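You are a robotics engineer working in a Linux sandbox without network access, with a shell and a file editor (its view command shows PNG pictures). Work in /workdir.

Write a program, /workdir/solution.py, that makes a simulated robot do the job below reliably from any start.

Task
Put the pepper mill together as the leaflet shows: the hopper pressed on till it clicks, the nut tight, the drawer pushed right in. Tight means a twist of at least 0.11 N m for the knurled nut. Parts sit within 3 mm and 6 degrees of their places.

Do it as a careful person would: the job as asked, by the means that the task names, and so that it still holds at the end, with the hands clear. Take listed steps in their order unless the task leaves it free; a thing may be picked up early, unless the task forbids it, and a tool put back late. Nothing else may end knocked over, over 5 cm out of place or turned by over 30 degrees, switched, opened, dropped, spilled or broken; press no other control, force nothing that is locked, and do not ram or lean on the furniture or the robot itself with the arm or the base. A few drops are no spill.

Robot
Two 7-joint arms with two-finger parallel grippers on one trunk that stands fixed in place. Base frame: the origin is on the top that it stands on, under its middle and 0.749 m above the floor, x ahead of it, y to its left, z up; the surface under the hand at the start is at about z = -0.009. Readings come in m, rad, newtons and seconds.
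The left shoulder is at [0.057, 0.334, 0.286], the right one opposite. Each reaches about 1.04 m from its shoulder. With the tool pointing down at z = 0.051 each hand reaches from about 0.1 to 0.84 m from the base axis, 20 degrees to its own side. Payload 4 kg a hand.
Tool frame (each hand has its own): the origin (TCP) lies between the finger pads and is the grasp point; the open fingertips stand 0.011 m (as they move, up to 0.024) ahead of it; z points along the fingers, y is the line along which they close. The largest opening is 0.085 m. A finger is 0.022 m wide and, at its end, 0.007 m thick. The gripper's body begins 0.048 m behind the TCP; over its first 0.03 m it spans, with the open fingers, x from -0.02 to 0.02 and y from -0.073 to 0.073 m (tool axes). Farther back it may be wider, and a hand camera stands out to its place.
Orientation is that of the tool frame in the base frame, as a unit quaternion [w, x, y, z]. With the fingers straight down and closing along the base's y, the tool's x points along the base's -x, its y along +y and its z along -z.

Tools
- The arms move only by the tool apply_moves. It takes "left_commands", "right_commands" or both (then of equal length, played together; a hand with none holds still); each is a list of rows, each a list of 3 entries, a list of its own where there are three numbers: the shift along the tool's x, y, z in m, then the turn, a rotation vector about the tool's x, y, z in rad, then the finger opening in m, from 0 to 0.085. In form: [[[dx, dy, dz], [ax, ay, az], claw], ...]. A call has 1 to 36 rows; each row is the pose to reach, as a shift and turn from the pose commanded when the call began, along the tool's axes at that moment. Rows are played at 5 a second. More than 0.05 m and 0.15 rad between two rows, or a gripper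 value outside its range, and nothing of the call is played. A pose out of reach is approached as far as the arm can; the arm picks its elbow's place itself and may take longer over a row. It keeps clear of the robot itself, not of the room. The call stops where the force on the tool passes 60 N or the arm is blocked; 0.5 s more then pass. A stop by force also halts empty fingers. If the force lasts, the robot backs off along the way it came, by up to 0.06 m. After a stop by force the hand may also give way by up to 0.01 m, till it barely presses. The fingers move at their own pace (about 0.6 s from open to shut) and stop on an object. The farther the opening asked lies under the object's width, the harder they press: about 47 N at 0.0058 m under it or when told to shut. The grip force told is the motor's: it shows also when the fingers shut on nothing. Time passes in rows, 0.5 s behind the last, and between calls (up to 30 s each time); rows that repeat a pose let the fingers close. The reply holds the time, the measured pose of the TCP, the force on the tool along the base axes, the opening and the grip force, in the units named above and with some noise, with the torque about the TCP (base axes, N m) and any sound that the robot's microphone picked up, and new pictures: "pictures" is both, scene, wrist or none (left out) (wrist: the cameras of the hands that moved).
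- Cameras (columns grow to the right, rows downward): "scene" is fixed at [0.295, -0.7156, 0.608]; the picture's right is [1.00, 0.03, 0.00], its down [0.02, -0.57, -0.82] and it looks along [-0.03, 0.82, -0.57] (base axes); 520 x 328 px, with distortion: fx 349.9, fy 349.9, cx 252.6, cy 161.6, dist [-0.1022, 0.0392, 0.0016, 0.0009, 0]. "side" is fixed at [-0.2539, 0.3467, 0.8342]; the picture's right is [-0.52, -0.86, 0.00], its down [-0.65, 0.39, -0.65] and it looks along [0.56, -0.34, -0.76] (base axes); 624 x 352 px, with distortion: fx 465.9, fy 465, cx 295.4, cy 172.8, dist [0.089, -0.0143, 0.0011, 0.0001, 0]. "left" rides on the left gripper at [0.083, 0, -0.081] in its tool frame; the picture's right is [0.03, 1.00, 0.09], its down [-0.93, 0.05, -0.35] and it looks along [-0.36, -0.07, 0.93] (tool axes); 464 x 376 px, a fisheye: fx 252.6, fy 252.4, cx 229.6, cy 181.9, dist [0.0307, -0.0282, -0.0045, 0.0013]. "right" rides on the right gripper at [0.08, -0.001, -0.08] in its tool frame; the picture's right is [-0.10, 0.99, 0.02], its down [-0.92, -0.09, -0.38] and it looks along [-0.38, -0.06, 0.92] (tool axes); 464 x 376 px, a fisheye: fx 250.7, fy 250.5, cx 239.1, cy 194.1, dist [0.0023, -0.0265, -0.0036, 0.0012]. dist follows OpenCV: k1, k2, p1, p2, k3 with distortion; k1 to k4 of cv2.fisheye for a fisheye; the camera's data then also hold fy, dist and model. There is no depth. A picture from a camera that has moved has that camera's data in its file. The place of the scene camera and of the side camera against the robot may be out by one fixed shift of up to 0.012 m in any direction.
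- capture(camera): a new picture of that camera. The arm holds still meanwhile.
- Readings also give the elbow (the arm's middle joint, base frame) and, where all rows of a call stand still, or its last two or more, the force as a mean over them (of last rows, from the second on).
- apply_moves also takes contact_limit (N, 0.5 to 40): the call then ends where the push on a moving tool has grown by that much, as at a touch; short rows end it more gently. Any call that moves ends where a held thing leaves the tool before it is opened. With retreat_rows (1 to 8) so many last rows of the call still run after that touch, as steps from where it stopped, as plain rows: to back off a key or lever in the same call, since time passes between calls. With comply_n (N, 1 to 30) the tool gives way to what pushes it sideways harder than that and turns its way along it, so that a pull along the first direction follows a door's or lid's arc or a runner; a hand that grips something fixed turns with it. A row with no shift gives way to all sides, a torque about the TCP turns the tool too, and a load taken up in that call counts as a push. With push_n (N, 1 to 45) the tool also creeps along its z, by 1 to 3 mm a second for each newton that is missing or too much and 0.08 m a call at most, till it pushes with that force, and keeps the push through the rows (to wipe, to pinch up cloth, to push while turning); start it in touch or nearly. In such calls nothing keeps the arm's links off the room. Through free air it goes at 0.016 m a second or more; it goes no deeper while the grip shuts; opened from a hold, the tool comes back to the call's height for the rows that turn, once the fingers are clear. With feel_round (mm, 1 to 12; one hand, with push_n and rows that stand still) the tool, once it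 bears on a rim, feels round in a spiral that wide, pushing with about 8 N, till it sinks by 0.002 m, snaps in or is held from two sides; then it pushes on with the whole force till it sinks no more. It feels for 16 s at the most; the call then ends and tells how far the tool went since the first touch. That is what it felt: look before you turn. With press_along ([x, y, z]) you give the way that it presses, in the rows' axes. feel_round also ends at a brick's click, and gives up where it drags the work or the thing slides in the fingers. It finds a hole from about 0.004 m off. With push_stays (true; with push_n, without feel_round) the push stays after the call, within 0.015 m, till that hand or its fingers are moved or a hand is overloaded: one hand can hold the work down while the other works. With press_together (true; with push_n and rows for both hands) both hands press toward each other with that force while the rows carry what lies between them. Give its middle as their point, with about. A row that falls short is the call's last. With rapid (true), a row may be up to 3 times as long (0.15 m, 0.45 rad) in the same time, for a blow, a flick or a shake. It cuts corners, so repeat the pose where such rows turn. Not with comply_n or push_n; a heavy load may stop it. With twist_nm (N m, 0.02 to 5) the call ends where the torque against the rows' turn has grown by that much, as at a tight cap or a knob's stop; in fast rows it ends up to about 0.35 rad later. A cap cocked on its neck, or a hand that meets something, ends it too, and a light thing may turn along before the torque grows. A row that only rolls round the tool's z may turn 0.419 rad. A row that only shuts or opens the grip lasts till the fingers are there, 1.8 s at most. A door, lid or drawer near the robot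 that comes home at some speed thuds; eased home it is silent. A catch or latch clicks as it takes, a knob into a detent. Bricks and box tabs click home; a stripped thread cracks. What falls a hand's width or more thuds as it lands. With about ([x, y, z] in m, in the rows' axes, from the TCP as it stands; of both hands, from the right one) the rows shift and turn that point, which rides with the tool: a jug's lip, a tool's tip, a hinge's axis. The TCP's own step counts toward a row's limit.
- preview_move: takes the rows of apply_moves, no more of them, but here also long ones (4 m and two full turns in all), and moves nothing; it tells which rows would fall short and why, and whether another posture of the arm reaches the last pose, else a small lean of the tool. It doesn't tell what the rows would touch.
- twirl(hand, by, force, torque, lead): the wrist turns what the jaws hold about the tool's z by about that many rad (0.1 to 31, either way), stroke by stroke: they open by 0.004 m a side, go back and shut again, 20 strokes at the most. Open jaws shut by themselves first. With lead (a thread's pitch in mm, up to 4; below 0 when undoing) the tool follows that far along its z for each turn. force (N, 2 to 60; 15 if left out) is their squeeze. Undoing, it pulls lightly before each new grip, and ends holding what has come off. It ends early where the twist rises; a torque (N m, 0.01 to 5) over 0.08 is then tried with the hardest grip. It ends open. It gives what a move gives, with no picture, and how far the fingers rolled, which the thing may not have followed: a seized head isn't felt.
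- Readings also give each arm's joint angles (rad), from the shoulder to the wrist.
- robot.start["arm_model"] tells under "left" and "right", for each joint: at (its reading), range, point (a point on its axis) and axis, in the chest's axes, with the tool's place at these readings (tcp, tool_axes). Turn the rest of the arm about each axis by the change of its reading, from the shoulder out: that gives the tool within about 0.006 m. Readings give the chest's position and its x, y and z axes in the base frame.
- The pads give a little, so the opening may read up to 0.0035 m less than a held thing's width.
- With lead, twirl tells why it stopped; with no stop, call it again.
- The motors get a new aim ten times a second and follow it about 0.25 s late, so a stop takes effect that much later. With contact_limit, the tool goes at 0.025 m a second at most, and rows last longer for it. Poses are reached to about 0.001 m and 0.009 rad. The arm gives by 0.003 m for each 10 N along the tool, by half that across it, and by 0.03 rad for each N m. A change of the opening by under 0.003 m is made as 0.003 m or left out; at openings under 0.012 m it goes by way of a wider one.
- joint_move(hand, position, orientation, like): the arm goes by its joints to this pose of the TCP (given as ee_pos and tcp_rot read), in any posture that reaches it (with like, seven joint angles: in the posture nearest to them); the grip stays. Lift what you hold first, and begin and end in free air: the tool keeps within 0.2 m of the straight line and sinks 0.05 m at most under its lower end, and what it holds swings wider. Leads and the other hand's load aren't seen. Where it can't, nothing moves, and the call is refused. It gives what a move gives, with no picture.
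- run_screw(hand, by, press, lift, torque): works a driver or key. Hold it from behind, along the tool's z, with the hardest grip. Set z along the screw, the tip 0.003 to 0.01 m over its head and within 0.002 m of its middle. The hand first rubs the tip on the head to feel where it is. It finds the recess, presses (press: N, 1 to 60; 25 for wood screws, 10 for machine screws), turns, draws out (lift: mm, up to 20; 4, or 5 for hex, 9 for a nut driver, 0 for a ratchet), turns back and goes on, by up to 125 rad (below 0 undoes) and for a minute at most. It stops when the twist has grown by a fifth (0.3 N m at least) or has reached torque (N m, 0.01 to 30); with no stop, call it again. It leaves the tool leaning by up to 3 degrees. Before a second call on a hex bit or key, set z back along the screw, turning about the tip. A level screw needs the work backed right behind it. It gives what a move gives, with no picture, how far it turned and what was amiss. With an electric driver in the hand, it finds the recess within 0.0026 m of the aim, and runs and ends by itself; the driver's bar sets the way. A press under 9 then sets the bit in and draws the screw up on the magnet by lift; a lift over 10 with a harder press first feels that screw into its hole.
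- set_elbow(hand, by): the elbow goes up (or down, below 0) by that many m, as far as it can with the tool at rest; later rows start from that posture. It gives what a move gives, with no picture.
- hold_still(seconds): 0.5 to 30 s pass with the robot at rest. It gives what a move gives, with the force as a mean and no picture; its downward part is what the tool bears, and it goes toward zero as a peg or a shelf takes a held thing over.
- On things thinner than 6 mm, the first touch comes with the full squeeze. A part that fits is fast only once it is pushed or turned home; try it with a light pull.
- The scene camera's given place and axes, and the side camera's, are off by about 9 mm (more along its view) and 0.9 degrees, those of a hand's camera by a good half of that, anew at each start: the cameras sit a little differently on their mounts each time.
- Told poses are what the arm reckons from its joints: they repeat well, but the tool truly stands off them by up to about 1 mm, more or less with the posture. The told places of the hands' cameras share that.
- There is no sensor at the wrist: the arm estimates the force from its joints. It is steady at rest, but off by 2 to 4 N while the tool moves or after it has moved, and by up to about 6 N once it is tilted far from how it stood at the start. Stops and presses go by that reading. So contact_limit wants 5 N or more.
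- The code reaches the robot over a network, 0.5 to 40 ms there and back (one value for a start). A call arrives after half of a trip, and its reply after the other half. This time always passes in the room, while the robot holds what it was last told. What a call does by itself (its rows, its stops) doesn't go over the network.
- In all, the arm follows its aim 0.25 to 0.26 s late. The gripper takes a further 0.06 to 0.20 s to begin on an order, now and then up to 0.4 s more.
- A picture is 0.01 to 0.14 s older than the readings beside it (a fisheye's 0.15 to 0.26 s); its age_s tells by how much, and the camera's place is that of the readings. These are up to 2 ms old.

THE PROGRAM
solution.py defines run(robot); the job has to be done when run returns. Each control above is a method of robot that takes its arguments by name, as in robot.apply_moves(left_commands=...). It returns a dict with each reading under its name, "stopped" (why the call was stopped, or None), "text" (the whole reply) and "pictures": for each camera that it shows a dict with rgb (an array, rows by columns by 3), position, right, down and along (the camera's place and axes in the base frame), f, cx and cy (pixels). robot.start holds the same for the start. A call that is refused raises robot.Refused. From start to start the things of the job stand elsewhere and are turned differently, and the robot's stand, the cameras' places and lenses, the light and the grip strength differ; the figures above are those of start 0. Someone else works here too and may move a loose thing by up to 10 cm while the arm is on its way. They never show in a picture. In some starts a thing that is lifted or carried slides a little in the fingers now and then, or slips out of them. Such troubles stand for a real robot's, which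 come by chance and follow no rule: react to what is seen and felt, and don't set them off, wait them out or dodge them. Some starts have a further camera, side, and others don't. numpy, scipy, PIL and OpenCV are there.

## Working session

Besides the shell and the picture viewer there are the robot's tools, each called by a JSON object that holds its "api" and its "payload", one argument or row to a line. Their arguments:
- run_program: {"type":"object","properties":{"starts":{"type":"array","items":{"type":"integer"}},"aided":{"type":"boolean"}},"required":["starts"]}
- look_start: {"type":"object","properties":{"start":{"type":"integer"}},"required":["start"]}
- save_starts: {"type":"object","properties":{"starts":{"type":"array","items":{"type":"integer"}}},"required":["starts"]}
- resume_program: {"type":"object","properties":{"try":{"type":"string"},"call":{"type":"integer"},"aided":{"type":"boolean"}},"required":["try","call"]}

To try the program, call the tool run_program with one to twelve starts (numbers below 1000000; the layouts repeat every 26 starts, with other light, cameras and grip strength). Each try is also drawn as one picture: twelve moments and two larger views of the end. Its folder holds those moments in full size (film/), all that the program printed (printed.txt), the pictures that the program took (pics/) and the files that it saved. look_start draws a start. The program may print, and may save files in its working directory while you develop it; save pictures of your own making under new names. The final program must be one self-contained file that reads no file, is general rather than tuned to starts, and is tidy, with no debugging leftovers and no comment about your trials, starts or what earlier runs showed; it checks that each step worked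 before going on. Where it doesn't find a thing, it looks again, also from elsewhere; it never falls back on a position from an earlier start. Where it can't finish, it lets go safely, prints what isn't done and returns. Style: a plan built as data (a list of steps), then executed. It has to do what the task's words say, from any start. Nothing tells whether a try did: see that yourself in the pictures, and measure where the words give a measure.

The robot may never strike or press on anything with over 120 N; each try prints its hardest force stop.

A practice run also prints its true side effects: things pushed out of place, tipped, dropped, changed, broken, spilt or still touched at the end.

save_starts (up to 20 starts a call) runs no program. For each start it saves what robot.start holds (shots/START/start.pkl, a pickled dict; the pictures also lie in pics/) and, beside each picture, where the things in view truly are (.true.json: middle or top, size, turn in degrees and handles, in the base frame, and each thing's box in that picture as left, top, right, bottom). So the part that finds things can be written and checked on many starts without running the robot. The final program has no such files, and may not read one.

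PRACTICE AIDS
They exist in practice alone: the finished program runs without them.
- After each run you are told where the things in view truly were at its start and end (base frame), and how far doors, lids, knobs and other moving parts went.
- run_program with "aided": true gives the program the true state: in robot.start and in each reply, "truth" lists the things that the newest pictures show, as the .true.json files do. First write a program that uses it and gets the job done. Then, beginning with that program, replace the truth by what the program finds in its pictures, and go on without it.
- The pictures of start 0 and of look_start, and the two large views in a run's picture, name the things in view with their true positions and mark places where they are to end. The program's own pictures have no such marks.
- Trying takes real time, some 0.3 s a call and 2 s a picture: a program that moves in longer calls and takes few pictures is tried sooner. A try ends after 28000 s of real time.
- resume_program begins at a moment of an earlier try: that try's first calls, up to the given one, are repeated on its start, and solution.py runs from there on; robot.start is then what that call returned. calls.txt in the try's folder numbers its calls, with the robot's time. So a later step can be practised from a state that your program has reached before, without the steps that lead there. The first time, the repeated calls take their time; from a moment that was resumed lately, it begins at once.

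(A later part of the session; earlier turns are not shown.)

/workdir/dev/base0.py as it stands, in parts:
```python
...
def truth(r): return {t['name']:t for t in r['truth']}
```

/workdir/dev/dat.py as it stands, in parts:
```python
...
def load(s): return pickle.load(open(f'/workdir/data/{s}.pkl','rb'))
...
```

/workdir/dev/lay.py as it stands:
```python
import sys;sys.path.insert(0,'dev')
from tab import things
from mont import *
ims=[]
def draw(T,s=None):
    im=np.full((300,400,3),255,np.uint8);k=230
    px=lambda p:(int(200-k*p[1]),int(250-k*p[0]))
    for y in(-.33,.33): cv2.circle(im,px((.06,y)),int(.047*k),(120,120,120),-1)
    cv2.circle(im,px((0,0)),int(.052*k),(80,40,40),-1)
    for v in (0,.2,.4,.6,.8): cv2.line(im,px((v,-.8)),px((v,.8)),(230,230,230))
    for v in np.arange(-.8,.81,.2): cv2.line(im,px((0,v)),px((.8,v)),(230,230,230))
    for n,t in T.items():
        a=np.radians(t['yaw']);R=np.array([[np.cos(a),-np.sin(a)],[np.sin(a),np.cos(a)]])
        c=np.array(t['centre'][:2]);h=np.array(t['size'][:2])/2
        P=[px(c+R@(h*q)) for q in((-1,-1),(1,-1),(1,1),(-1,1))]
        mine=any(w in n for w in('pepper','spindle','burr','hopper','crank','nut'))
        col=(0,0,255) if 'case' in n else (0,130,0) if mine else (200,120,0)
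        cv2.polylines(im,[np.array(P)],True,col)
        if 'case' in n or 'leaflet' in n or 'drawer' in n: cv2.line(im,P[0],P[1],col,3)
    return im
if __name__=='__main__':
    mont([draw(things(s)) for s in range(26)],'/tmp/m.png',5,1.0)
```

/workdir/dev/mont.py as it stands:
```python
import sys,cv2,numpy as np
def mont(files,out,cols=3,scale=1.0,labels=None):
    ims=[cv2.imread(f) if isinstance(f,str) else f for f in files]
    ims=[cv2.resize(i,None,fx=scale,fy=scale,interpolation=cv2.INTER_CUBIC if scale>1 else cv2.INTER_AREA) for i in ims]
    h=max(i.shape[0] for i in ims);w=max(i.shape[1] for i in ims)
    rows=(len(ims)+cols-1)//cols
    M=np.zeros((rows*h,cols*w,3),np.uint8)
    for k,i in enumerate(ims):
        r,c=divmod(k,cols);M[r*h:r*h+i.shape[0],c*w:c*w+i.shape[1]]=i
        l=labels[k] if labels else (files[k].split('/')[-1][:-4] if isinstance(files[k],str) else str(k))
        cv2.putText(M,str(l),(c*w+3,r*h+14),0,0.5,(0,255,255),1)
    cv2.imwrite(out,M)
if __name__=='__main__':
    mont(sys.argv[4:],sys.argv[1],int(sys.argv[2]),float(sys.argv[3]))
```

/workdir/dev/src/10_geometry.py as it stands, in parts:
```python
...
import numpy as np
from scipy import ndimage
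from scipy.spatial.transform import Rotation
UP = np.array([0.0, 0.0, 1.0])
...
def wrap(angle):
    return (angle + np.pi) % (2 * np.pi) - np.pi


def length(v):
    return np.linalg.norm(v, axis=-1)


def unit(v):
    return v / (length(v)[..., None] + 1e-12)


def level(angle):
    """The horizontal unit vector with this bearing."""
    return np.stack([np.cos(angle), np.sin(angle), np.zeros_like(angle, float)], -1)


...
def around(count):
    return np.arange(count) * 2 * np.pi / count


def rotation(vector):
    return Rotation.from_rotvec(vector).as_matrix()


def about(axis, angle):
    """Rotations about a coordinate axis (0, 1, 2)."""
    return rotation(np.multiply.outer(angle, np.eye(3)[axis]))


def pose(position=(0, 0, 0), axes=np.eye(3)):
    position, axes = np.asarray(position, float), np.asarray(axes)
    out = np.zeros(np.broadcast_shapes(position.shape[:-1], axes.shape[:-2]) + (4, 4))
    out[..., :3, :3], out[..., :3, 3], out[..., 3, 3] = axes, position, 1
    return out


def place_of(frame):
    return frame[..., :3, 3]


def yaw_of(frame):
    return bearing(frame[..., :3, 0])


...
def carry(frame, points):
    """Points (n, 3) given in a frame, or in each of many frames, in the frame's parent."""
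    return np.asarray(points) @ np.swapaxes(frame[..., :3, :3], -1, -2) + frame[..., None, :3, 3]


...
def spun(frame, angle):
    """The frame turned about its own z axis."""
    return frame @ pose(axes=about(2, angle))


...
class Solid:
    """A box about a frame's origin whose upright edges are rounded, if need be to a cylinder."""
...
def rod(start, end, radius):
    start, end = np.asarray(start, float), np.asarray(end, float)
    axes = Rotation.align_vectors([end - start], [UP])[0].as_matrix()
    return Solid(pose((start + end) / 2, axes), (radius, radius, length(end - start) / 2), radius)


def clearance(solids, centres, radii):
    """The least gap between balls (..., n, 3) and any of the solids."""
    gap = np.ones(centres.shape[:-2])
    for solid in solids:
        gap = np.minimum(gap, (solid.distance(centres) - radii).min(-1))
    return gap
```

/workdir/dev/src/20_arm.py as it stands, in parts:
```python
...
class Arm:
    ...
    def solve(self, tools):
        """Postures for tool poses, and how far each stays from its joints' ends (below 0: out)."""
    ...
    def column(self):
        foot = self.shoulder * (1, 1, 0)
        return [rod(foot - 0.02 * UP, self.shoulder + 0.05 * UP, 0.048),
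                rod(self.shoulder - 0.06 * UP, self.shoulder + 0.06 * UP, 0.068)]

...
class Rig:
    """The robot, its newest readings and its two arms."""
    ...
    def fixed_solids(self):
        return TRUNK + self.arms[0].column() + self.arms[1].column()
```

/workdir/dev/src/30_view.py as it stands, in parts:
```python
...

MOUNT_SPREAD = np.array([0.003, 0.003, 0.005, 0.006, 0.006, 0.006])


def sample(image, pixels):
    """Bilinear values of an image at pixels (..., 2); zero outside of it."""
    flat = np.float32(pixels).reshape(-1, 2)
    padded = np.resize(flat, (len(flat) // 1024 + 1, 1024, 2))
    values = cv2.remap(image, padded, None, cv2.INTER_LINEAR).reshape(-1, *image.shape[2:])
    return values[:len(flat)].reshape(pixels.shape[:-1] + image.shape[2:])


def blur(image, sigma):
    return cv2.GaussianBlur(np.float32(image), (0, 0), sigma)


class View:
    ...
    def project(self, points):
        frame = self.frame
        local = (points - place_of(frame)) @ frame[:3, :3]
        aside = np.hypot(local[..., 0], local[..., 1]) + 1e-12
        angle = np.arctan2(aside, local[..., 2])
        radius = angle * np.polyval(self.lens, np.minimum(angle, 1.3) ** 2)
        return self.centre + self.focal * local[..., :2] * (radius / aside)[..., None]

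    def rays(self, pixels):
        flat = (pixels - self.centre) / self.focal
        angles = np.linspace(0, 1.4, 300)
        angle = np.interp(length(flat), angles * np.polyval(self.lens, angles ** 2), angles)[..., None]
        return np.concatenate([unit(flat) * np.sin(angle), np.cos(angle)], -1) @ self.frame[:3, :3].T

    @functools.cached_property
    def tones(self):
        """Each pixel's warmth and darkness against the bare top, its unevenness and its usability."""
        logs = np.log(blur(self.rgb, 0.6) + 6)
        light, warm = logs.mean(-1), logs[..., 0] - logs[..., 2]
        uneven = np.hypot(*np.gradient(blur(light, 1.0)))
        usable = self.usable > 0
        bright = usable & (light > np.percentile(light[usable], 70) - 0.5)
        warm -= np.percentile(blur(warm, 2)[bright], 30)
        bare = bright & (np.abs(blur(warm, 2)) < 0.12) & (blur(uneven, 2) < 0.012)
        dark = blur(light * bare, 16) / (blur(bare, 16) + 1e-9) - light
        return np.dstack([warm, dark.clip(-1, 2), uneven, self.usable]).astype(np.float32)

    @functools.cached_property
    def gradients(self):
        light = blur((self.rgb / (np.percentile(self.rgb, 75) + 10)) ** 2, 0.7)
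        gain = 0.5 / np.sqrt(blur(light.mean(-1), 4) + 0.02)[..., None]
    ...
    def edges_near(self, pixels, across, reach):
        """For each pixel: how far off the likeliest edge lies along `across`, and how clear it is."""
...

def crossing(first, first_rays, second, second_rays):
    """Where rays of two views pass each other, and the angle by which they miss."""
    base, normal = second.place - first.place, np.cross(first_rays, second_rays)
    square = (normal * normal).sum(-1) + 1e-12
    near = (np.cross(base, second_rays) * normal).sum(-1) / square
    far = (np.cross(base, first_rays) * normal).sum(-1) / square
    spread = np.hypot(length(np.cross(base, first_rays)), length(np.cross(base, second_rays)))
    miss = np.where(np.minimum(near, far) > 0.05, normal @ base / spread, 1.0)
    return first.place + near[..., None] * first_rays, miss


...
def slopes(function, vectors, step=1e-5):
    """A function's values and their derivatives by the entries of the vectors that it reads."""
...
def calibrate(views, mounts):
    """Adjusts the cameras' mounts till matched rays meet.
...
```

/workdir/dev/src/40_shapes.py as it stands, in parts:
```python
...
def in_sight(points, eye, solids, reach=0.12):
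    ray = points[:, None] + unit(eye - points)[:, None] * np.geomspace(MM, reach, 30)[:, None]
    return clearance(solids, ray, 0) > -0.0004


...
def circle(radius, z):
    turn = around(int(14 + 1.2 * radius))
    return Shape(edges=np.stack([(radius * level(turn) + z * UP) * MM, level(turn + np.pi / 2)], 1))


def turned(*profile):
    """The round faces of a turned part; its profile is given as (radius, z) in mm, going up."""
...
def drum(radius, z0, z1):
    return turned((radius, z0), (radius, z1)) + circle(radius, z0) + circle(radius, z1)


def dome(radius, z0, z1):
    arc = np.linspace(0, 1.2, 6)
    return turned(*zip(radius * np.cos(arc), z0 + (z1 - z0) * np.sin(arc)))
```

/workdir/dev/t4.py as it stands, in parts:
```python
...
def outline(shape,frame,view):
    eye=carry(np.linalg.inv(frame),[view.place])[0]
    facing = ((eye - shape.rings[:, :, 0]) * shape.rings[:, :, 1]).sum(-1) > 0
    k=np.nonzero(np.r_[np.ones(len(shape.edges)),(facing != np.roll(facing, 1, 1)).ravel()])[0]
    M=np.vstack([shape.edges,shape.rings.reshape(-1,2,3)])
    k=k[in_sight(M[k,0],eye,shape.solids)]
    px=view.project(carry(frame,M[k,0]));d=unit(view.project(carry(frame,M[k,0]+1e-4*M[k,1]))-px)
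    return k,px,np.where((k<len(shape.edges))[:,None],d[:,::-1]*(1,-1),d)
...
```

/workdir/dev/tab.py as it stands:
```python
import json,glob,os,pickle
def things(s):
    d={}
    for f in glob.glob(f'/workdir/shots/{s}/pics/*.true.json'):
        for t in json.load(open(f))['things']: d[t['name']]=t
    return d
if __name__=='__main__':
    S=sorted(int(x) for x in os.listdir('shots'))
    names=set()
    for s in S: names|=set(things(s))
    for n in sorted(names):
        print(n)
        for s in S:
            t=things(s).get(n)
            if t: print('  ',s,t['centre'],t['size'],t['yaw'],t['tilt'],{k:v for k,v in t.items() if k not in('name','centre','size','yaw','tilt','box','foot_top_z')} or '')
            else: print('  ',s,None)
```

```bash
cd /workdir && python - <<'E'
s=open('dev/src/30_view.py').read()
a=s.index("    def tones(self):");b=s.index("    @functools.cached_property\n    def gradients")
s=s[:a]+'''    def tones(self):
        """How far each pixel is WARM, BLACK, GREY or BUSY, judged against the bare table."""
        logs = np.log(blur(self.rgb, 0.6) + 6)
        light, warmth = logs.mean(-1), logs[..., 0] - logs[..., 2]
        uneven = blur(np.hypot(*np.gradient(blur(light, 0.9))), 1.0)
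        usable = self.usable > 0
        bright = usable & (light > np.percentile(light[usable], 70) - 0.5)
        warmth -= np.percentile(blur(warmth, 2)[bright], 30)
        bare = bright & (np.abs(blur(warmth, 2)) < 0.12) & (blur(uneven, 2) < 0.012)
        dark = blur(light * bare, 16) / (blur(bare, 16) + 1e-9) - light
        warm = ramp(warmth, 0.15, 0.35)
        cool = [ramp(dark, 0.5, 0.8), ramp(dark, 0.2, 0.45), ramp(uneven, 0.012, 0.035)]
        return np.dstack([warm] + [(1 - warm) * tone for tone in cool]).astype(np.float32)

'''+s[b:]
s=s.replace('''def blur(''','''def ramp(values, low, high):
    return np.clip((values - low) / (high - low), 0, 1)


def blur(''')
s=s.replace('''0.006, 0.006, 0.006])
''','''0.006, 0.006, 0.006])
WARM, BLACK, GREY, BUSY = range(4)
''')
s=s.replace('''def crossing(''','''def tones_at(views, points):
    """The tones that the views show at these points, steep views counting most, and how well
    each point is seen (about 1 for each view from straight above)."""
    total, seen = 0.0, 0.0
    for view in views:
        pixels = view.project(points)
        weight = sample(view.usable, pixels) * unit(view.place - points)[..., 2].clip(0) ** 6
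        total, seen = total + weight[..., None] * sample(view.tones, pixels), seen + weight
    return total / (seen[..., None] + 1e-9), seen


def crossing(''')
open('dev/src/30_view.py','w').write(s)
E
cat > dev/src/45_parts.py <<'E'


# ---------------------------------------------------------------------------- the parts

def disc(x, z, *radii):
    return np.vstack([radius * level(around(6 + 2 * radius)) + (x, 0, z) for radius in radii]) * MM


def border(xs, width, z, *insets):
    return np.vstack([box((xs[0] + d, xs[1] - d), width - 2 * d, (z, z)).edges[:, 0] for d in insets])


@dataclass(eq=False)
class Kind:
    """A part at its usual size: z is 0 at its foot, and x points to its front or its knob."""
    name: str
    shape: Shape
    patches: list  # (points, tone, whether the tone shows there)
    sides: int = 0  # how often its looks repeat in a turn; 0 if it is round


CASE_BODY = (box((-46.2, 46.2), 92.4, (0, 10.3)) + box((-39, 39), 78, (10.3, 72.7))
             + box((-45, 45), 90, (72.7, 80)))
CASE = Kind("case", CASE_BODY + circle(20.3, 79.7) + circle(17.5, 79.7),
            [(border((-45, 45), 90, 80, 4, 10, 18), WARM, True), (disc(0, 80, 18), WARM, False),
             (border((-45, 45), 90, 80, -5), WARM, False)], 4)
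DRAWER = Kind("drawer", box((-35, 33.7), 56.8, (0, 31)) + box((-31, 29.7), 48.8, (31, 31))
              + box((33.7, 39), 62.2, (0, 35.7)) + drum(7.4, 48.3, 54.3).at(0, 18.3, about(1, np.pi / 2)),
              [(border((-35, 39), 57, 28, 3, 10, 18, 25), WARM, True), (disc(50, 20, 3), WARM, True),
               (border((-35, 41), 57, 28, -6), WARM, False)], 1)
HOPPER = Kind("hopper", drum(28.4, 20, 33.2) + circle(25.4, 33.2) + circle(9.4, 33.2) + drum(22, 0, 8),
              [(disc(0, 28, 8, 20, 25), WARM, True), (disc(0, 28, 35), WARM, False)])
SPINDLE = Kind("spindle", box((-29.5, 29.5), 59, (0, 19.7)) + turned((4.9, 42), (4.9, 77)),
               [(border((-29, 29), 58, 20, 3, 8), WARM, True), (disc(0, 28, 2, 5), WARM, False),
                (border((-29, 29), 58, 20, -6), WARM, False)], 4)
LID = Kind("lid", drum(28.5, 0, 6) + circle(6.8, 11),
           [(disc(0, 6, 12, 19, 25), BLACK, True), (disc(0, 6, 34), BLACK, False)])
CRANK = Kind("crank", drum(10.3, 0, 8.3) + box((-3.8, 3.8), 7.6, (8.3, 8.3)) + box((10, 49), 10.6, (0, 3.7))
             + (turned((8.7, 8), (11.2, 23.5)) + dome(11.2, 23.5, 33.5)).at(56.6),
             [(disc(56.6, 20, 3, 7), WARM, True), (disc(56.6, 20, 18), WARM, False),
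              (disc(0, 6, 4, 10), BUSY, True), (border((14, 40), 10, 6, 0), BUSY, True),
              (border((-20, 80), 40, 6, 0), BUSY, False)], 1)
RING = Kind("burr ring", drum(16.1, 0, 19.7) + circle(13.4, 19.7),
            [(disc(0, 12, 4, 9, 13), GREY, True), (disc(0, 12, 26), GREY, False)])
NUT = Kind("nut", drum(10.9, 0, 11.7) + dome(10.4, 11.7, 18),
           [(disc(0, 12, 3, 6, 10), BUSY, True), (disc(0, 12, 3, 7), WARM, False),
            (disc(0, 12, 3, 7), BLACK, False), (disc(0, 6, 25), BUSY, False)])
KINDS = (CASE, DRAWER, SPINDLE, HOPPER, LID, CRANK, RING, NUT)
E
cat > dev/src/50_scene.py <<'E'


# ---------------------------------------------------------------------------- the scene

class Scene:
    """What is known of the table: its height, the parts' size and poses, and what is in the way."""

    def __init__(self, fixed):
        self.gauge = np.r_[np.zeros(13), 1.0]  # the two cameras' mounts, the table's height, the size
        self.known = np.diag(np.r_[MOUNT_SPREAD, MOUNT_SPREAD, 0.01, 0.04] ** -2.0)
        self.fixed, self.boards, self.places = list(fixed), [], {}

    @property
    def table(self):
        return self.gauge[12]

    @property
    def size(self):
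        return self.gauge[13]

    def solids_of(self, kind, frame=None):
        frame = self.places[kind] if frame is None else frame
        return [solid.moved(frame, self.size) for solid in kind.shape.solids]

    def fit(self, shape, frame, views, reach=0.006, free=(0, 1, 5), learn=False, blockers=()):
        """Moves a shape's pose till its outline lies on edges of the pictures.

        Returns the pose and the share of the outline that does. `free` picks from the three shifts
        and three turns; with `learn`, the cameras, the table and the size are adjusted too.
        """
        change, before, support = np.zeros(6), self.gauge.copy(), 0.0
        spread = np.where(np.isin(range(6), free), [0.01] * 3 + [0.2] * 3, 1e-6)
        prior = linalg.block_diag(np.diag(spread ** -2.0), *[self.known] * learn)

        def moved():
            return pose(place_of(frame) + change[:3] + UP * (self.table - before[12]),
                        rotation(change[3:]) @ frame[:3, :3])

        def misses():
            now = moved()
            return np.concatenate([((view.project(carry(now, points * self.size)) - edge) * across).sum(1)
                                   for view, points, edge, across in found])

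        for share in (1, 1, 0.7, 0.5, 0.35, 0.25, 0.15, 0, 0):
            found, clarity, widths = [], [], []
            for view in views:
                now = moved()
                points, directions, sharp = shape.outline(carry(np.linalg.inv(now), [view.place])[0] / self.size)
                spots = carry(now, points * self.size)
                pixels = view.project(spots)
                keep = (sample(view.usable, pixels) > 0.99) & in_sight(spots, view.place, blockers, 0.3)
                if keep.sum() < 8:
                    continue
                along = unit(view.project(spots + 1e-4 * directions @ now[:3, :3].T) - pixels)
                across = np.where(sharp[:, None], along[:, ::-1] * (1, -1), along)[keep]
                width = max(1.0, share * reach * view.focal[0] / length(view.place - spots.mean(0)))
                offset, clear = view.edges_near(pixels[keep], across, width)
                found.append((view, points[keep], pixels[keep] + offset[:, None] * across, across))
                clarity.append(clear)
                widths.append(np.full(len(clear), width))
            if not found:
                self.gauge[:] = before
                return frame, 0.0
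            miss, jacobian = slopes(misses, [change] + [self.gauge] * learn)
            weights = np.concatenate(clarity) / (1 + (miss / np.concatenate(widths)) ** 2) ** 2
            weighted, support = jacobian.T * weights, weights.mean()
            known = prior + weighted @ jacobian
            step = np.linalg.solve(known, prior @ np.r_[change, self.gauge - before][:len(prior)] + weighted @ miss)
            change -= step[:6]
            self.gauge[:len(step) - 6] -= step[6:]
        if learn:
            self.known = np.linalg.inv(np.linalg.inv(known)[6:, 6:])
        return moved(), support

    def likeness(self, kind, frame, views):
        """How well the tones at a pose are those of this kind of part, from 0 to 1."""
        score = 1.0
        for points, tone, shows in kind.patches:
            tones, seen = tones_at(views, carry(frame, points * self.size))
            share = (tones[:, tone] * seen).sum() / (seen.sum() + 1e-9)
            score *= share if shows else 1 - share
        return score

    def candidates(self, kind, chart, count=4):
        """The upright poses at which a chart's tones are most like those of this kind of part."""
        yaws = np.arange(0, 2 * np.pi / kind.sides, 0.16) if kind.sides else [0.0]
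        best, best_yaw = np.zeros(chart.cells.shape[:2]), np.zeros(chart.cells.shape[:2])
        for yaw in yaws:
            score = 1.0
            for points, tone, shows in kind.patches:
                share = chart.mean_over(points @ about(2, yaw).T * self.size, tone)
                score = score * (share if shows else 1 - share)
            best_yaw[score > best] = yaw
            best = np.maximum(best, score)
        peaks = (best == ndimage.maximum_filter(best, 11)) & (best > 0.05) & (chart.layer(0)[1] > 0.15)
        frames = pose(chart.cells[peaks], about(2, best_yaw[peaks]))
        taken = self.fixed + self.boards + [solid for other in self.places if other is not kind
                                            for solid in self.solids_of(other)]
        vacant = clearance(taken, carry(frames, [0.004 * UP]), 0.008) > 0
        return frames[vacant][np.argsort(-best[peaks][vacant])[:count]]

    def search(self, kind, chart):
        """Likely poses of a part in a chart, each with its merit, the best first."""
        found = []
        for guess in self.candidates(kind, chart):
            views = sorted(chart.views, key=lambda view: -tones_at([view], place_of(guess))[1])[:4]
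            for turn in (0, np.pi) if kind is DRAWER else (0,):
                frame, support = self.fit(kind.shape, spun(guess, turn), views)
                found.append((support * self.likeness(kind, frame, views), frame, support))
        return sorted(found, key=lambda entry: -entry[0])


class Chart:
    """The tones of some views, laid out over a square of the table at any height."""
    STEP = 0.002

    def __init__(self, views, middle, half):
        ticks = np.arange(-half, half, self.STEP)
        self.cells = np.stack(np.meshgrid(ticks, ticks, [0], indexing="ij"), -1)[:, :, 0] + middle
        self.views, self.layers = views, {}

    def layer(self, height):
        height = round(height, 3)
        if height not in self.layers:
            self.layers[height] = tones_at(self.views, self.cells + height * UP)
        return self.layers[height]

    def mean_over(self, points, tone):
        """For each cell, the mean of a tone over these level points round it."""
        steps = np.round(points[:, :2] / self.STEP).astype(int)
        reach = np.abs(steps).max()
        kernel = np.zeros((2 * reach + 1,) * 2, np.float32)
        np.add.at(kernel, tuple((steps + reach).T), 1 / len(points))
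        return cv2.filter2D(np.float32(self.layer(points[0, 2])[0][..., tone]), -1, kernel)
E
sed -i 's/^from scipy import ndimage/from scipy import linalg, ndimage/' dev/src/10_geometry.py
python - <<'E'
s=open('dev/src/20_arm.py').read()
s=s.replace('''                rod(self.shoulder - 0.06''','''                Solid(pose(foot), (0.052, 0.052, 0.01)),
                rod(self.shoulder - 0.06''')
open('dev/src/20_arm.py','w').write(s)
E
cat >> dev/dat.py <<'E'
class FakeRobot:
    def __init__(s,n=0): s.start=pickle.load(open(f'/workdir/shots/{n}/start.pkl','rb'))
RIG=Rig(FakeRobot())
TN={CASE:'pepper mill case',DRAWER:'pepper drawer',SPINDLE:'spindle block',HOPPER:'brass hopper',LID:'hopper lid',CRANK:'crank',RING:'burr ring',NUT:'knurled nut'}
def true_xy(k,t):
    y=np.radians(t['yaw']);c=np.array(t['centre'])
    if k is CRANK: c=c-(t['size'][0]-t['size'][1])/2*level(y)
    if k in(DRAWER,CASE): y-=np.pi/2
    if k is DRAWER: c=c-0.0095*level(y)
    return c[:2],y
E
cat > dev/t5.py <<'E'
from dat import *
import time
for s in map(int,sys.argv[1:]):
    t0=time.time()
    S=Scene(RIG.fixed_solids());V,m,T=views(s,S.gauge[:12],tags=['survey']);S.known[:12,:12],P=calibrate(V,m)
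    ch=Chart(V,(0.45,0,0),0.72);out=[]
    for k in KINDS:
        R=S.search(k,ch)
        tr=[true_xy(k,v.truth[TN[k]]) for v in V if TN[k] in v.truth] or [true_xy(k,T[TN[k]])]
        isok=lambda f:any(length(f[:2,3]-c)<0.006 and (not k.sides or abs(wrap((yaw_of(f)-y)*k.sides))<0.15*k.sides) for c,y in tr)
        good=[r for r in R if isok(r[1])];bad=[r for r in R if not isok(r[1])]
        g=good[0][0] if good else 0;b=bad[0][0] if bad else 0
        out.append(f"{k.name[:5]} {g:.2f}/{b:.2f}"+(f"!{bad[0][1][:2,3].round(2) if bad else ''}" if g<=1.4*b else ''))
        if good: S.places[k]=good[0][1]
        if k is CASE:
            S.places[k],_=S.fit(k.shape,R[0][1],V,learn=True); ch=Chart(V,(0.45,0,S.table),0.72)
    print(s,*out,f"z{(S.table-T['pepper mill case']['foot_top_z'][0])*1000:.0f} s{S.size/T['pepper mill case']['size'][0]*0.094:.3f} {time.time()-t0:.0f}s",flush=True)
E
cat > dev/par.sh <<'E'
#!/bin/bash
# par.sh script  -> all 26 layouts on two cores
export OMP_NUM_THREADS=1 OPENBLAS_NUM_THREADS=1 OPENCV_FOR_THREADS_NUM=1
python $@ $(seq 0 12) > /tmp/o1 2>&1 & python $@ $(seq 13 25) > /tmp/o2 2>&1; wait; cat /tmp/o1 /tmp/o2
E
chmod +x dev/par.sh; dev/par.sh dev/t5.py
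```

```text
0 case 0.14/0.03 drawe 0.32/0.13 spind 0.24/0.05 hoppe 0.40/0.06 lid 0.68/0.06 crank 0.27/0.02 burr  0.45/0.09 nut 0.35/0.05 z10 s0.999 14s
1 case 0.22/0.03 drawe 0.42/0.06 spind 0.30/0.12 hoppe 0.48/0.11 lid 0.75/0.08 crank 0.00/0.04![ 1.04 -0.58] burr  0.51/0.16 nut 0.23/0.09 z1 s1.005 16s
2 case 0.19/0.04 drawe 0.36/0.09 spind 0.24/0.10 hoppe 0.38/0.13 lid 0.61/0.09 crank 0.37/0.03 burr  0.48/0.09 nut 0.48/0.06 z-6 s1.003 14s
3 case 0.18/0.03 drawe 0.29/0.06 spind 0.36/0.04 hoppe 0.41/0.08 lid 0.20/0.05 crank 0.24/0.03 burr  0.44/0.08 nut 0.37/0.06 z-2 s1.000 14s
4 case 0.10/0.03 drawe 0.33/0.05 spind 0.26/0.05 hoppe 0.41/0.09 lid 0.71/0.07 crank 0.22/0.05 burr  0.11/0.08![ 0.47 -0.49] nut 0.50/0.09 z4 s1.002 14s
5 case 0.22/0.03 drawe 0.30/0.09 spind 0.34/0.05 hoppe 0.34/0.07 lid 0.71/0.07 crank 0.26/0.03 burr  0.25/0.08 nut 0.37/0.08 z-6 s1.003 14s
6 case 0.21/0.02 drawe 0.28/0.12 spind 0.33/0.04 hoppe 0.40/0.06 lid 0.51/0.06 crank 0.27/0.03 burr  0.47/0.13 nut 0.00/0.09![ 0.15 -0.09] z-4 s1.000 14s
7 case 0.09/0.03 drawe 0.37/0.13 spind 0.38/0.13 hoppe 0.45/0.09 lid 0.78/0.06 crank 0.21/0.04 burr  0.38/0.10 nut 0.28/0.07 z-2 s0.996 15s
8 case 0.00/0.04![0.11 0.26] drawe 0.32/0.05 spind 0.33/0.08 hoppe 0.42/0.08 lid 0.71/0.09 crank 0.32/0.03 burr  0.47/0.09 nut 0.45/0.06 z-6 s1.009 15s
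9 case 0.21/0.03 drawe 0.38/0.05 spind 0.21/0.08 hoppe 0.42/0.06 lid 0.69/0.07 crank 0.26/0.03 burr  0.42/0.09 nut 0.44/0.13 z-4 s1.002 14s
10 case 0.00/0.03![ 0.98 -0.04] drawe 0.00/0.06![ 0.28 -0.09] spind 0.14/0.04 hoppe 0.00/0.14![ 0.18 -0.32] lid 0.26/0.05 crank 0.15/0.03 burr  0.22/0.09 nut 0.15/0.08 z10 s1.023 15s
11 case 0.12/0.04 drawe 0.37/0.14 spind 0.00/0.07![0.57 0.14] hoppe 0.43/0.11 lid 0.66/0.07 crank 0.38/0.02 burr  0.50/0.09 nut 0.47/0.05 z2 s1.002 15s
12 case 0.18/0.05 drawe 0.32/0.08 spind 0.31/0.11 hoppe 0.35/0.19 lid 0.71/0.06 crank 0.33/0.04 burr  0.47/0.09 nut 0.44/0.06 z-7 s1.004 15s
13 case 0.22/0.03 drawe 0.36/0.07 spind 0.32/0.04 hoppe 0.38/0.08 lid 0.65/0.05 crank 0.35/0.03 burr  0.46/0.07 nut 0.40/0.11 z-3 s1.001 15s
14 case 0.10/0.03 drawe 0.26/0.09 spind 0.20/0.10 hoppe 0.38/0.06 lid 0.65/0.07 crank 0.47/0.03 burr  0.49/0.10 nut 0.00/0.07![0.22 0.36] z1 s0.997 14s
15 case 0.14/0.04 drawe 0.29/0.12 spind 0.23/0.08 hoppe 0.38/0.10 lid 0.70/0.06 crank 0.26/0.03 burr  0.43/0.10 nut 0.25/0.10 z1 s0.997 15s
16 case 0.26/0.04 drawe 0.32/0.11 spind 0.19/0.13 hoppe 0.37/0.13 lid 0.71/0.11 crank 0.45/0.03 burr  0.43/0.12 nut 0.37/0.15 z-2 s1.003 14s
17 case 0.14/0.04 drawe 0.43/0.15 spind 0.32/0.11 hoppe 0.44/0.08 lid 0.66/0.08 crank 0.44/0.04 burr  0.52/0.12 nut 0.00/0.10![0.27 0.29] z-5 s1.006 14s
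18 case 0.08/0.04 drawe 0.39/0.15 spind 0.18/0.05 hoppe 0.40/0.06 lid 0.69/0.07 crank 0.36/0.04 burr  0.39/0.09 nut 0.42/0.09 z1 s0.994 14s
19 case 0.29/0.03 drawe 0.24/0.09 spind 0.21/0.03 hoppe 0.40/0.06 lid 0.56/0.08 crank 0.30/0.03 burr  0.40/0.10 nut 0.40/0.07 z6 s1.003 14s
20 case 0.12/0.04 drawe 0.29/0.08 spind 0.26/0.10 hoppe 0.40/0.10 lid 0.67/0.08 crank 0.36/0.04 burr  0.49/0.08 nut 0.44/0.06 z1 s1.007 14s
21 case 0.08/0.04 drawe 0.28/0.06 spind 0.13/0.05 hoppe 0.36/0.09 lid 0.68/0.09 crank 0.27/0.03 burr  0.43/0.10 nut 0.51/0.09 z3 s0.999 14s
22 case 0.27/0.04 drawe 0.39/0.06 spind 0.36/0.11 hoppe 0.41/0.16 lid 0.68/0.08 crank 0.35/0.02 burr  0.43/0.08 nut 0.45/0.07 z4 s1.004 15s
23 case 0.22/0.03 drawe 0.32/0.06 spind 0.20/0.04 hoppe 0.37/0.07 lid 0.68/0.05 crank 0.31/0.03 burr  0.46/0.10 nut 0.38/0.09 z5 s0.998 15s
24 case 0.21/0.04 drawe 0.39/0.16 spind 0.15/0.08 hoppe 0.41/0.10 lid 0.69/0.06 crank 0.35/0.04 burr  0.44/0.08 nut 0.50/0.05 z6 s1.004 15s
25 case 0.00/0.04![-0.18  0.12] drawe 0.21/0.08 spind 0.16/0.07 hoppe 0.26/0.07 lid 0.44/0.07 crank 0.30/0.02 burr  0.46/0.08 nut 0.37/0.09 z5 s1.042 15s
```

```bash
cd /workdir && python - <<'E'
import sys;sys.path.insert(0,'dev')
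from lay import *
L=[0,26,52,1,27,53,2,28,3,29]
mont([draw(things(s))[60:280,80:340] for s in L],'/tmp/m.png',6,1.2,L)
E
```

```text
(no output)
```

View /tmp/m.png

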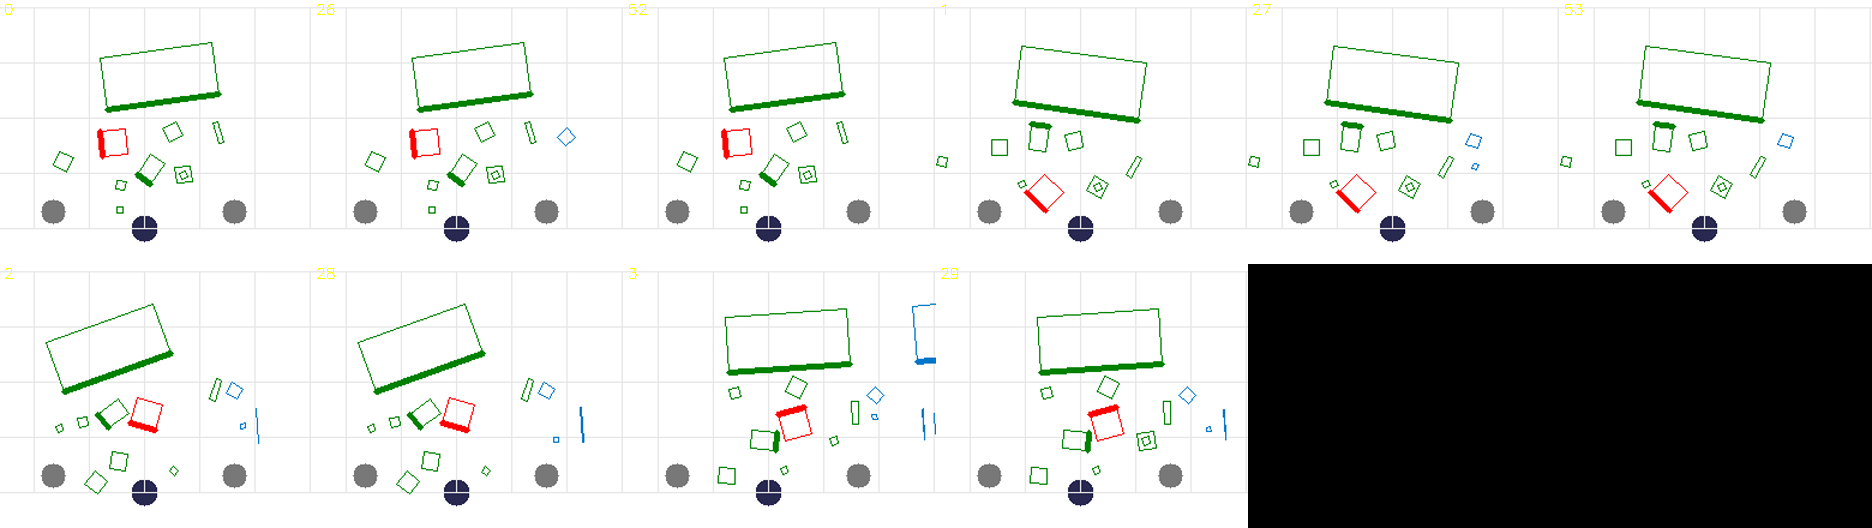

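```bash
cd /workdir && grep -l twirl dev/e*.py; grep -h -i "rolled" runs/0*/printed.txt | cut -c1-420 | head -8; grep -B12 -A8 twirl dev/e11.py dev/e10.py 2>/dev/null | cut -c1-220 | head -60
```

```text
dev/e10.py
dev/e6.py
dev/e7.py
twirl t292 p [346.9 -51.3 160.2] z [-5.  4.] h-78.6 F [ 0.2  1.5 -1.3] T [-0.16  0.01  0.  ] w 0.0325 g 0.0 | ['fingers rolled: 7.994', 'strokes: 4']
twirl t335 p [347.5 -51.9 160.8] z [-8. -2.] h2.7 F [ 0.6 -0.4 -0.5] T [0.2  0.05 0.03] w 0.0325 g 0.0 | ['fingers rolled: 7.994', 'strokes: 4']
twirl t370 p [347.1 -52.1 160.6] z [-10.   2.] h-95.1 F [ 1.3 -0.7 -1.8] T [0.2  0.19 0.06] w 0.0325 g 0.0 | ['fingers rolled: 7.994', 'strokes: 4']
twirl t413 p [347.4 -53.2 160.7] z [-28.   3.] h-13.4 F [0.5 0.5 0.2] T [-0.03 -0.02 -0.01] w 0.0325 g 0.1 | ['fingers rolled: 7.994', 'strokes: 4']
twirl t447 p [346.8 -53.3 160.3] z [-28.  10.] h-112.1 F [ 1.1 -0.9 -0.8] T [ 0.27  0.05 -0.07] w 0.0325 g 0.0 | ['fingers rolled: 7.994', 'strokes: 4']
twirl t490 p [345.8 -54.9 159. ] z [-32.  19.] h-30.5 F [1.5 1.4 0.5] T [-0.1   0.15  0.1 ] w 0.0325 g 0.1 | ['fingers rolled: 7.994', 'strokes: 4']
twirl t525 p [344.4 -56.  158.5] z [-29.  24.] h-128.7 F [ 1.   0.3 -0.4] T [0.13 0.08 0.02] w 0.0325 g 0.0 | ['fingers rolled: 7.994', 'strokes: 4']
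twirl t568 p [344.8 -54.9 158.6] z [-27.  29.] h-46.8 F [ 1.8  0.2 -0.7] T [0.01 0.23 0.16] w 0.0319 g 0.0 | ['fingers rolled: 7.994', 'strokes: 4']
dev/e10.py-def run(robot):
dev/e10.py-    A=Arm1(robot,'right');B=Arm1(robot,'left')
dev/e10.py-    def rel():
dev/e10.py-        T=truth(A.r); print('  nut-spindle',[(n[-5:],T[n]['yaw'],T[n]['centre']) for n in('knurled nut','grinder spindle','crank') if n in T])
dev/e10.py-    for tq in (0.16,0.16,0.25):
dev/e10.py-        A.fine([0.3425,-0.0552,A.p[2]],upright(np.radians(0)),2)
dev/e10.py:        A.r=robot.twirl(hand='right',by=10,force=15,torque=tq,lead=1.0); A.say('twirl'); rel()
dev/e10.py-    print({k:v for k,v in A.r.items() if not k.startswith(('left','right','chest','text','truth'))})
dev/e10.py-    A.up(0.25); B.grip(0.05); B.go(B.p-0.06*B.R[:,2]); B.up(0.3)
dev/e10.py-    T=tr(robot,'case','drawer')
dev/e10.py-    ca=np.array(T['pepper mill case']['centre']); z0,zt=T['pepper mill case']['foot_top_z']; ca[2]=z0
dev/e10.py-    y=np.radians(T['pepper drawer']['yaw']-90); f=np.array([np.cos(y),np.sin(y),0]); d=np.array(T['pepper drawer']['centre']); d[2]=z0
dev/e10.py-    B.park()
dev/e10.py-    p=d+0.028*f+[0,0,0.028]; R=upright(y)
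dev/e10.py-    A.go(p+[0,0,0.22],R,claw=0.085); A.fine(p+[0,0,0.05],R,2); A.pic('f0'); A.fine(p,R,2); A.grip(0); A.say('grip'); A.pic('f1'); A.up(0.22); tr(robot,'drawer')
```

```bash
cd /workdir && python - <<'E'
s=open('dev/src/30_view.py').read()
s=s.replace("WARM, BLACK, GREY, BUSY = range(4)","WARM, BLACK, GREY, BUSY, BARE = range(5)")
s=s.replace("WARM, BLACK, GREY or BUSY, judged against the bare table","WARM, BLACK, GREY, BUSY or BARE, judged against the table")
s=s.replace('''        return np.dstack([warm] +''','''        cool.append((1 - ramp(dark, 0.3, 0.5)) * (1 - ramp(uneven, 0.018, 0.03)))
        return np.dstack([warm] +''')
open('dev/src/30_view.py','w').write(s)
s=open('dev/src/45_parts.py').read()
s=s.replace('''[(border((-45, 45), 90, 80, 4, 10, 18), WARM, True), (disc(0, 80, 18), WARM, False),
             (border((-45, 45), 90, 80, -5), WARM, False)], 4)''','''[(border((-45, 45), 90, 80, 3, 8), WARM, True), (disc(0, 80, 25), WARM, True),
             (disc(0, 80, 32), WARM, True), (disc(0, 80, 18), WARM, False),
             (border((-45, 45), 90, 80, -6, -25), WARM, False)], 4)''')
open('dev/src/45_parts.py','w').write(s)
s=open('dev/src/50_scene.py').read()
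s=s.replace("vacant = clearance(taken, carry(frames, [0.004 * UP]), 0.008) > 0","vacant = clearance(taken, carry(frames, [0.004 * UP]), 0.008) > 0")
s+='''

def find_boards(points):
    """Solids for the leaflets, which show as steeply sloping planes among the matched points."""
    boards, chance = [], np.random.default_rng(0)
    points = points[points[:, 2] > 0.015]
    while len(points) > 30 and len(boards) < 3:
        seeds = points[chance.integers(len(points), size=(3, 4000))]
        normals = unit(np.cross(seeds[1] - seeds[0], seeds[2] - seeds[0]))
        steep = np.abs(np.abs(normals[:, 2]) - 0.5) < 0.2
        normals, seeds = normals[steep], seeds[0, steep]
        offsets = points - seeds[:, None]
        near = (np.abs(np.einsum("ijk,ik->ij", offsets, normals)) < 0.005) & (length(offsets) < 0.42)
        if not len(near):
            break
        on = points[near[(near @ (1 + 3 * (points[:, 2] > 0.12))).argmax()]]
        normal = np.linalg.svd(on - on.mean(0), full_matrices=False)[2][2]
        normal = normal * np.sign(normal[2])
        sideways = unit(np.cross(UP, normal))
        on = on[np.argsort(on @ sideways)]
        on = max(np.split(on, np.nonzero(np.diff(on @ sideways) > 0.1)[0] + 1), key=len)
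        if (on[:, 2] > 0.1).sum() < 15:
            break
        left, right = np.percentile(on @ sideways, (0.5, 99.5))
        upward = np.cross(normal, sideways)
        middle = on.mean(0) + upward * (0.145 - on[:, 2].mean()) / upward[2]
        middle += sideways * ((left + right) / 2 - middle @ sideways) - 0.05 * normal
        half = (right - left) / 2 + np.clip(0.42 - (right - left), 0.03, 0.12)
        boards.append(Solid(pose(middle, np.column_stack([sideways, upward, normal])),
                            (half, 0.16 / upward[2], 0.054)))
        points = points[boards[-1].distance(points) > 0.02]
    return boards


class Clutter:
    """The rough room taken by things that are not known solids, and by all beyond the table."""
    STEP, CORNER = 0.01, np.array([-0.5, -1.0, 0.0])

    def __init__(self, views, table, solids):
        cells = np.moveaxis(np.indices((180, 200, 1)), 0, -1)[:, :, 0] * self.STEP + self.CORNER
        tones, seen = tones_at(views, cells + table * UP)
        bare = (tones[..., BARE] > 0.7) & (seen > 0.01)
        labels = ndimage.label(ndimage.binary_opening(bare, iterations=2))[0]
        top = np.argwhere(labels == np.bincount(labels[labels > 0], seen[labels > 0]).argmax())
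        hull = cv2.convexHull(np.int32(top[:, ::-1]))
        self.on_table = cv2.fillConvexPoly(np.zeros(bare.shape, np.uint8), hull, 1) > 0
        standing = self.on_table & (seen > 0.01)
        for height in (0.0, 0.05):
            standing &= clearance(solids, (cells + height * UP)[:, :, None], 0.018 + 0.4 * height) > 0
        heights = 0.5 * (ndimage.distance_transform_edt(~self.on_table) > 3) * (tones[..., WARM] < 0.5)
        for height in np.arange(0.005, 0.14, 0.02):
            standing &= tones_at(views, cells + (table + height) * UP)[0][..., BARE] < 0.3
            heights[standing] = height + 0.015
        filled = np.arange(60) * self.STEP < heights[..., None]
        self.gaps = (ndimage.distance_transform_edt(~filled) - 0.5) * self.STEP

    def distance(self, points):
        indices = np.moveaxis((points - self.CORNER) / self.STEP, -1, 0)
        return ndimage.map_coordinates(self.gaps, indices, order=1, mode="nearest")
'''
open('dev/src/50_scene.py','w').write(s)
E
cat > dev/t6.py <<'E'
from dat import *
from lay import draw
import time
for s in map(int,sys.argv[1:]):
    t0=time.time()
    S=Scene(RIG.fixed_solids());A,m,T=views(s,S.gauge[:12]);V=[v for v in A if v.tag=='survey'];S.known[:12,:12],P=calibrate(V,m)
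    S.boards=find_boards(P)
    ch=Chart(V,(0.45,0,0),0.72);out=[]
    for k in (LID,CASE,DRAWER,SPINDLE,HOPPER,CRANK,RING,NUT):
        R=S.search(k,ch)
        tr=[true_xy(k,v.truth[TN[k]]) for v in V if TN[k] in v.truth] or [true_xy(k,T[TN[k]])]
        isok=lambda f:any(length(f[:2,3]-c)<0.008 and (not k.sides or abs(wrap((yaw_of(f)-y)*k.sides))<0.15*k.sides) for c,y in tr)
        good=[r for r in R if isok(r[1])];bad=[r for r in R if not isok(r[1])]
        g=good[0][0] if good else 0;b=bad[0][0] if bad else 0
        out.append(f"{k.name[:3]} {g*100:.0f}/{b*100:.0f}"+(f"!{bad[0][1][:2,3].round(2) if bad else ''}" if g<=1.4*b else ''))
        if good: S.places[k]=good[0][1]
        if k in(LID,CASE) and good:
            S.places[k],_=S.fit(k.shape,R[0][1],V,0.01,learn=True); ch=Chart(V,(0.45,0,S.table),0.72)
    C=Clutter(V,S.table,S.fixed+S.boards+[x for k in S.places for x in S.solids_of(k)])
    im=draw(T);r,c=np.indices(im.shape[:2]);G=np.stack([(250-r)/230,(200-c)/230,0*r],-1)
    for z,col in((0.0,(200,255,200)),(0.04,(0,255,255)),(0.09,(0,140,255)),(0.3,(200,200,200))):
        k=C.distance(G+z*UP)<0.002;im[k&(draw(T).min(-1)>220)]=col
    for z,col in((0.01,(255,220,220)),(0.28,(255,150,255))):
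        im[(clearance(S.boards,(G+z*UP)[:,:,None],0)<0)&(draw(T).min(-1)>220)]=col
    cv2.imwrite(f'/tmp/c{s}.png',im)
    print(s,*out,f"{time.time()-t0:.0f}s",flush=True)
    pickle.dump((S.gauge,S.known,{k.name:f for k,f in S.places.items()}),open(f'/tmp/g{s}.pkl','wb'))
E
dev/par.sh dev/t6.py; python dev/mont.py /tmp/m.png 6 0.83 $(for i in $(seq 0 25); do echo /tmp/c$i.png; done)
```

```text
0 lid 43/6 cas 30/1 dra 32/13 spi 25/5 hop 40/6 cra 27/2 bur 44/9 nut 34/5 17s
1 lid 52/8 cas 35/1 dra 42/5 spi 31/12 hop 48/11 cra 0/4![ 1.03 -0.58] bur 50/17 nut 23/9 18s
2 lid 34/10 cas 46/1 dra 38/9 spi 25/10 hop 38/13 cra 37/3 bur 49/7 nut 49/6 18s
3 lid 14/5 cas 41/1 dra 29/6 spi 36/4 hop 41/7 cra 24/3 bur 45/8 nut 37/6 18s
4 lid 26/6 cas 42/1 dra 32/7 spi 26/5 hop 42/8 cra 22/5 bur 11/8![ 0.4  -0.65] nut 50/9 19s
5 lid 47/7 cas 42/0 dra 30/9 spi 34/5 hop 34/6 cra 26/3 bur 25/9 nut 37/8 18s
6 lid 46/5 cas 39/1 dra 28/12 spi 33/4 hop 40/6 cra 27/3 bur 46/12 nut 0/9![ 0.15 -0.09] 18s
7 lid 35/6 cas 42/1 dra 37/13 spi 38/13 hop 45/9 cra 21/4 bur 38/10 nut 28/7 19s
8 lid 38/6 cas 23/1 dra 33/5 spi 35/6 hop 43/8 cra 31/4 bur 47/10 nut 44/8 19s
9 lid 52/6 cas 40/1 dra 39/6 spi 21/8 hop 42/5 cra 25/3 bur 42/10 nut 45/14 19s
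10 lid 25/5 cas 46/1 dra 28/4 spi 28/4 hop 38/6 cra 35/4 bur 41/10 nut 49/9 19s
11 lid 30/7 cas 48/1 dra 37/14 spi 0/6![ 1.05 -0.14] hop 43/11 cra 38/2 bur 50/9 nut 47/5 19s
12 lid 39/7 cas 36/2 dra 31/15 spi 33/11 hop 36/19 cra 36/4 bur 49/9 nut 44/7 19s
13 lid 43/5 cas 42/1 dra 36/7 spi 33/4 hop 38/8 cra 35/3 bur 46/7 nut 41/11 19s
14 lid 42/8 cas 34/1 dra 26/9 spi 20/9 hop 38/6 cra 47/3 bur 49/11 nut 0/7![0.22 0.36] 17s
15 lid 36/8 cas 43/1 dra 29/12 spi 23/9 hop 38/8 cra 26/3 bur 43/10 nut 25/10 18s
16 lid 43/10 cas 45/1 dra 33/11 spi 19/13 hop 36/13 cra 45/3 bur 43/12 nut 37/14 18s
17 lid 32/9 cas 46/1 dra 43/15 spi 33/11 hop 44/8 cra 44/4 bur 52/11 nut 0/10![0.27 0.29] 19s
18 lid 42/6 cas 27/1 dra 38/15 spi 19/5 hop 40/5 cra 36/4 bur 40/10 nut 41/9 19s
19 lid 53/8 cas 38/1 dra 24/9 spi 21/3 hop 40/5 cra 30/3 bur 40/10 nut 40/7 19s
20 lid 33/8 cas 41/1 dra 29/8 spi 26/10 hop 40/10 cra 36/4 bur 49/8 nut 44/6 18s
21 lid 51/8 cas 7/1 dra 29/7 spi 14/5 hop 37/8 cra 27/4 bur 42/10 nut 53/6 18s
22 lid 56/9 cas 44/1 dra 39/6 spi 36/11 hop 41/16 cra 35/2 bur 43/10 nut 46/7 19s
23 lid 47/5 cas 48/1 dra 33/6 spi 21/4 hop 37/5 cra 32/3 bur 46/9 nut 38/9 19s
24 lid 48/6 cas 44/1 dra 39/16 spi 15/7 hop 40/10 cra 35/4 bur 44/8 nut 51/5 19s
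25 lid 37/6 cas 27/1 dra 32/14 spi 23/8 hop 37/7 cra 34/3 bur 47/10 nut 32/8 19s
```

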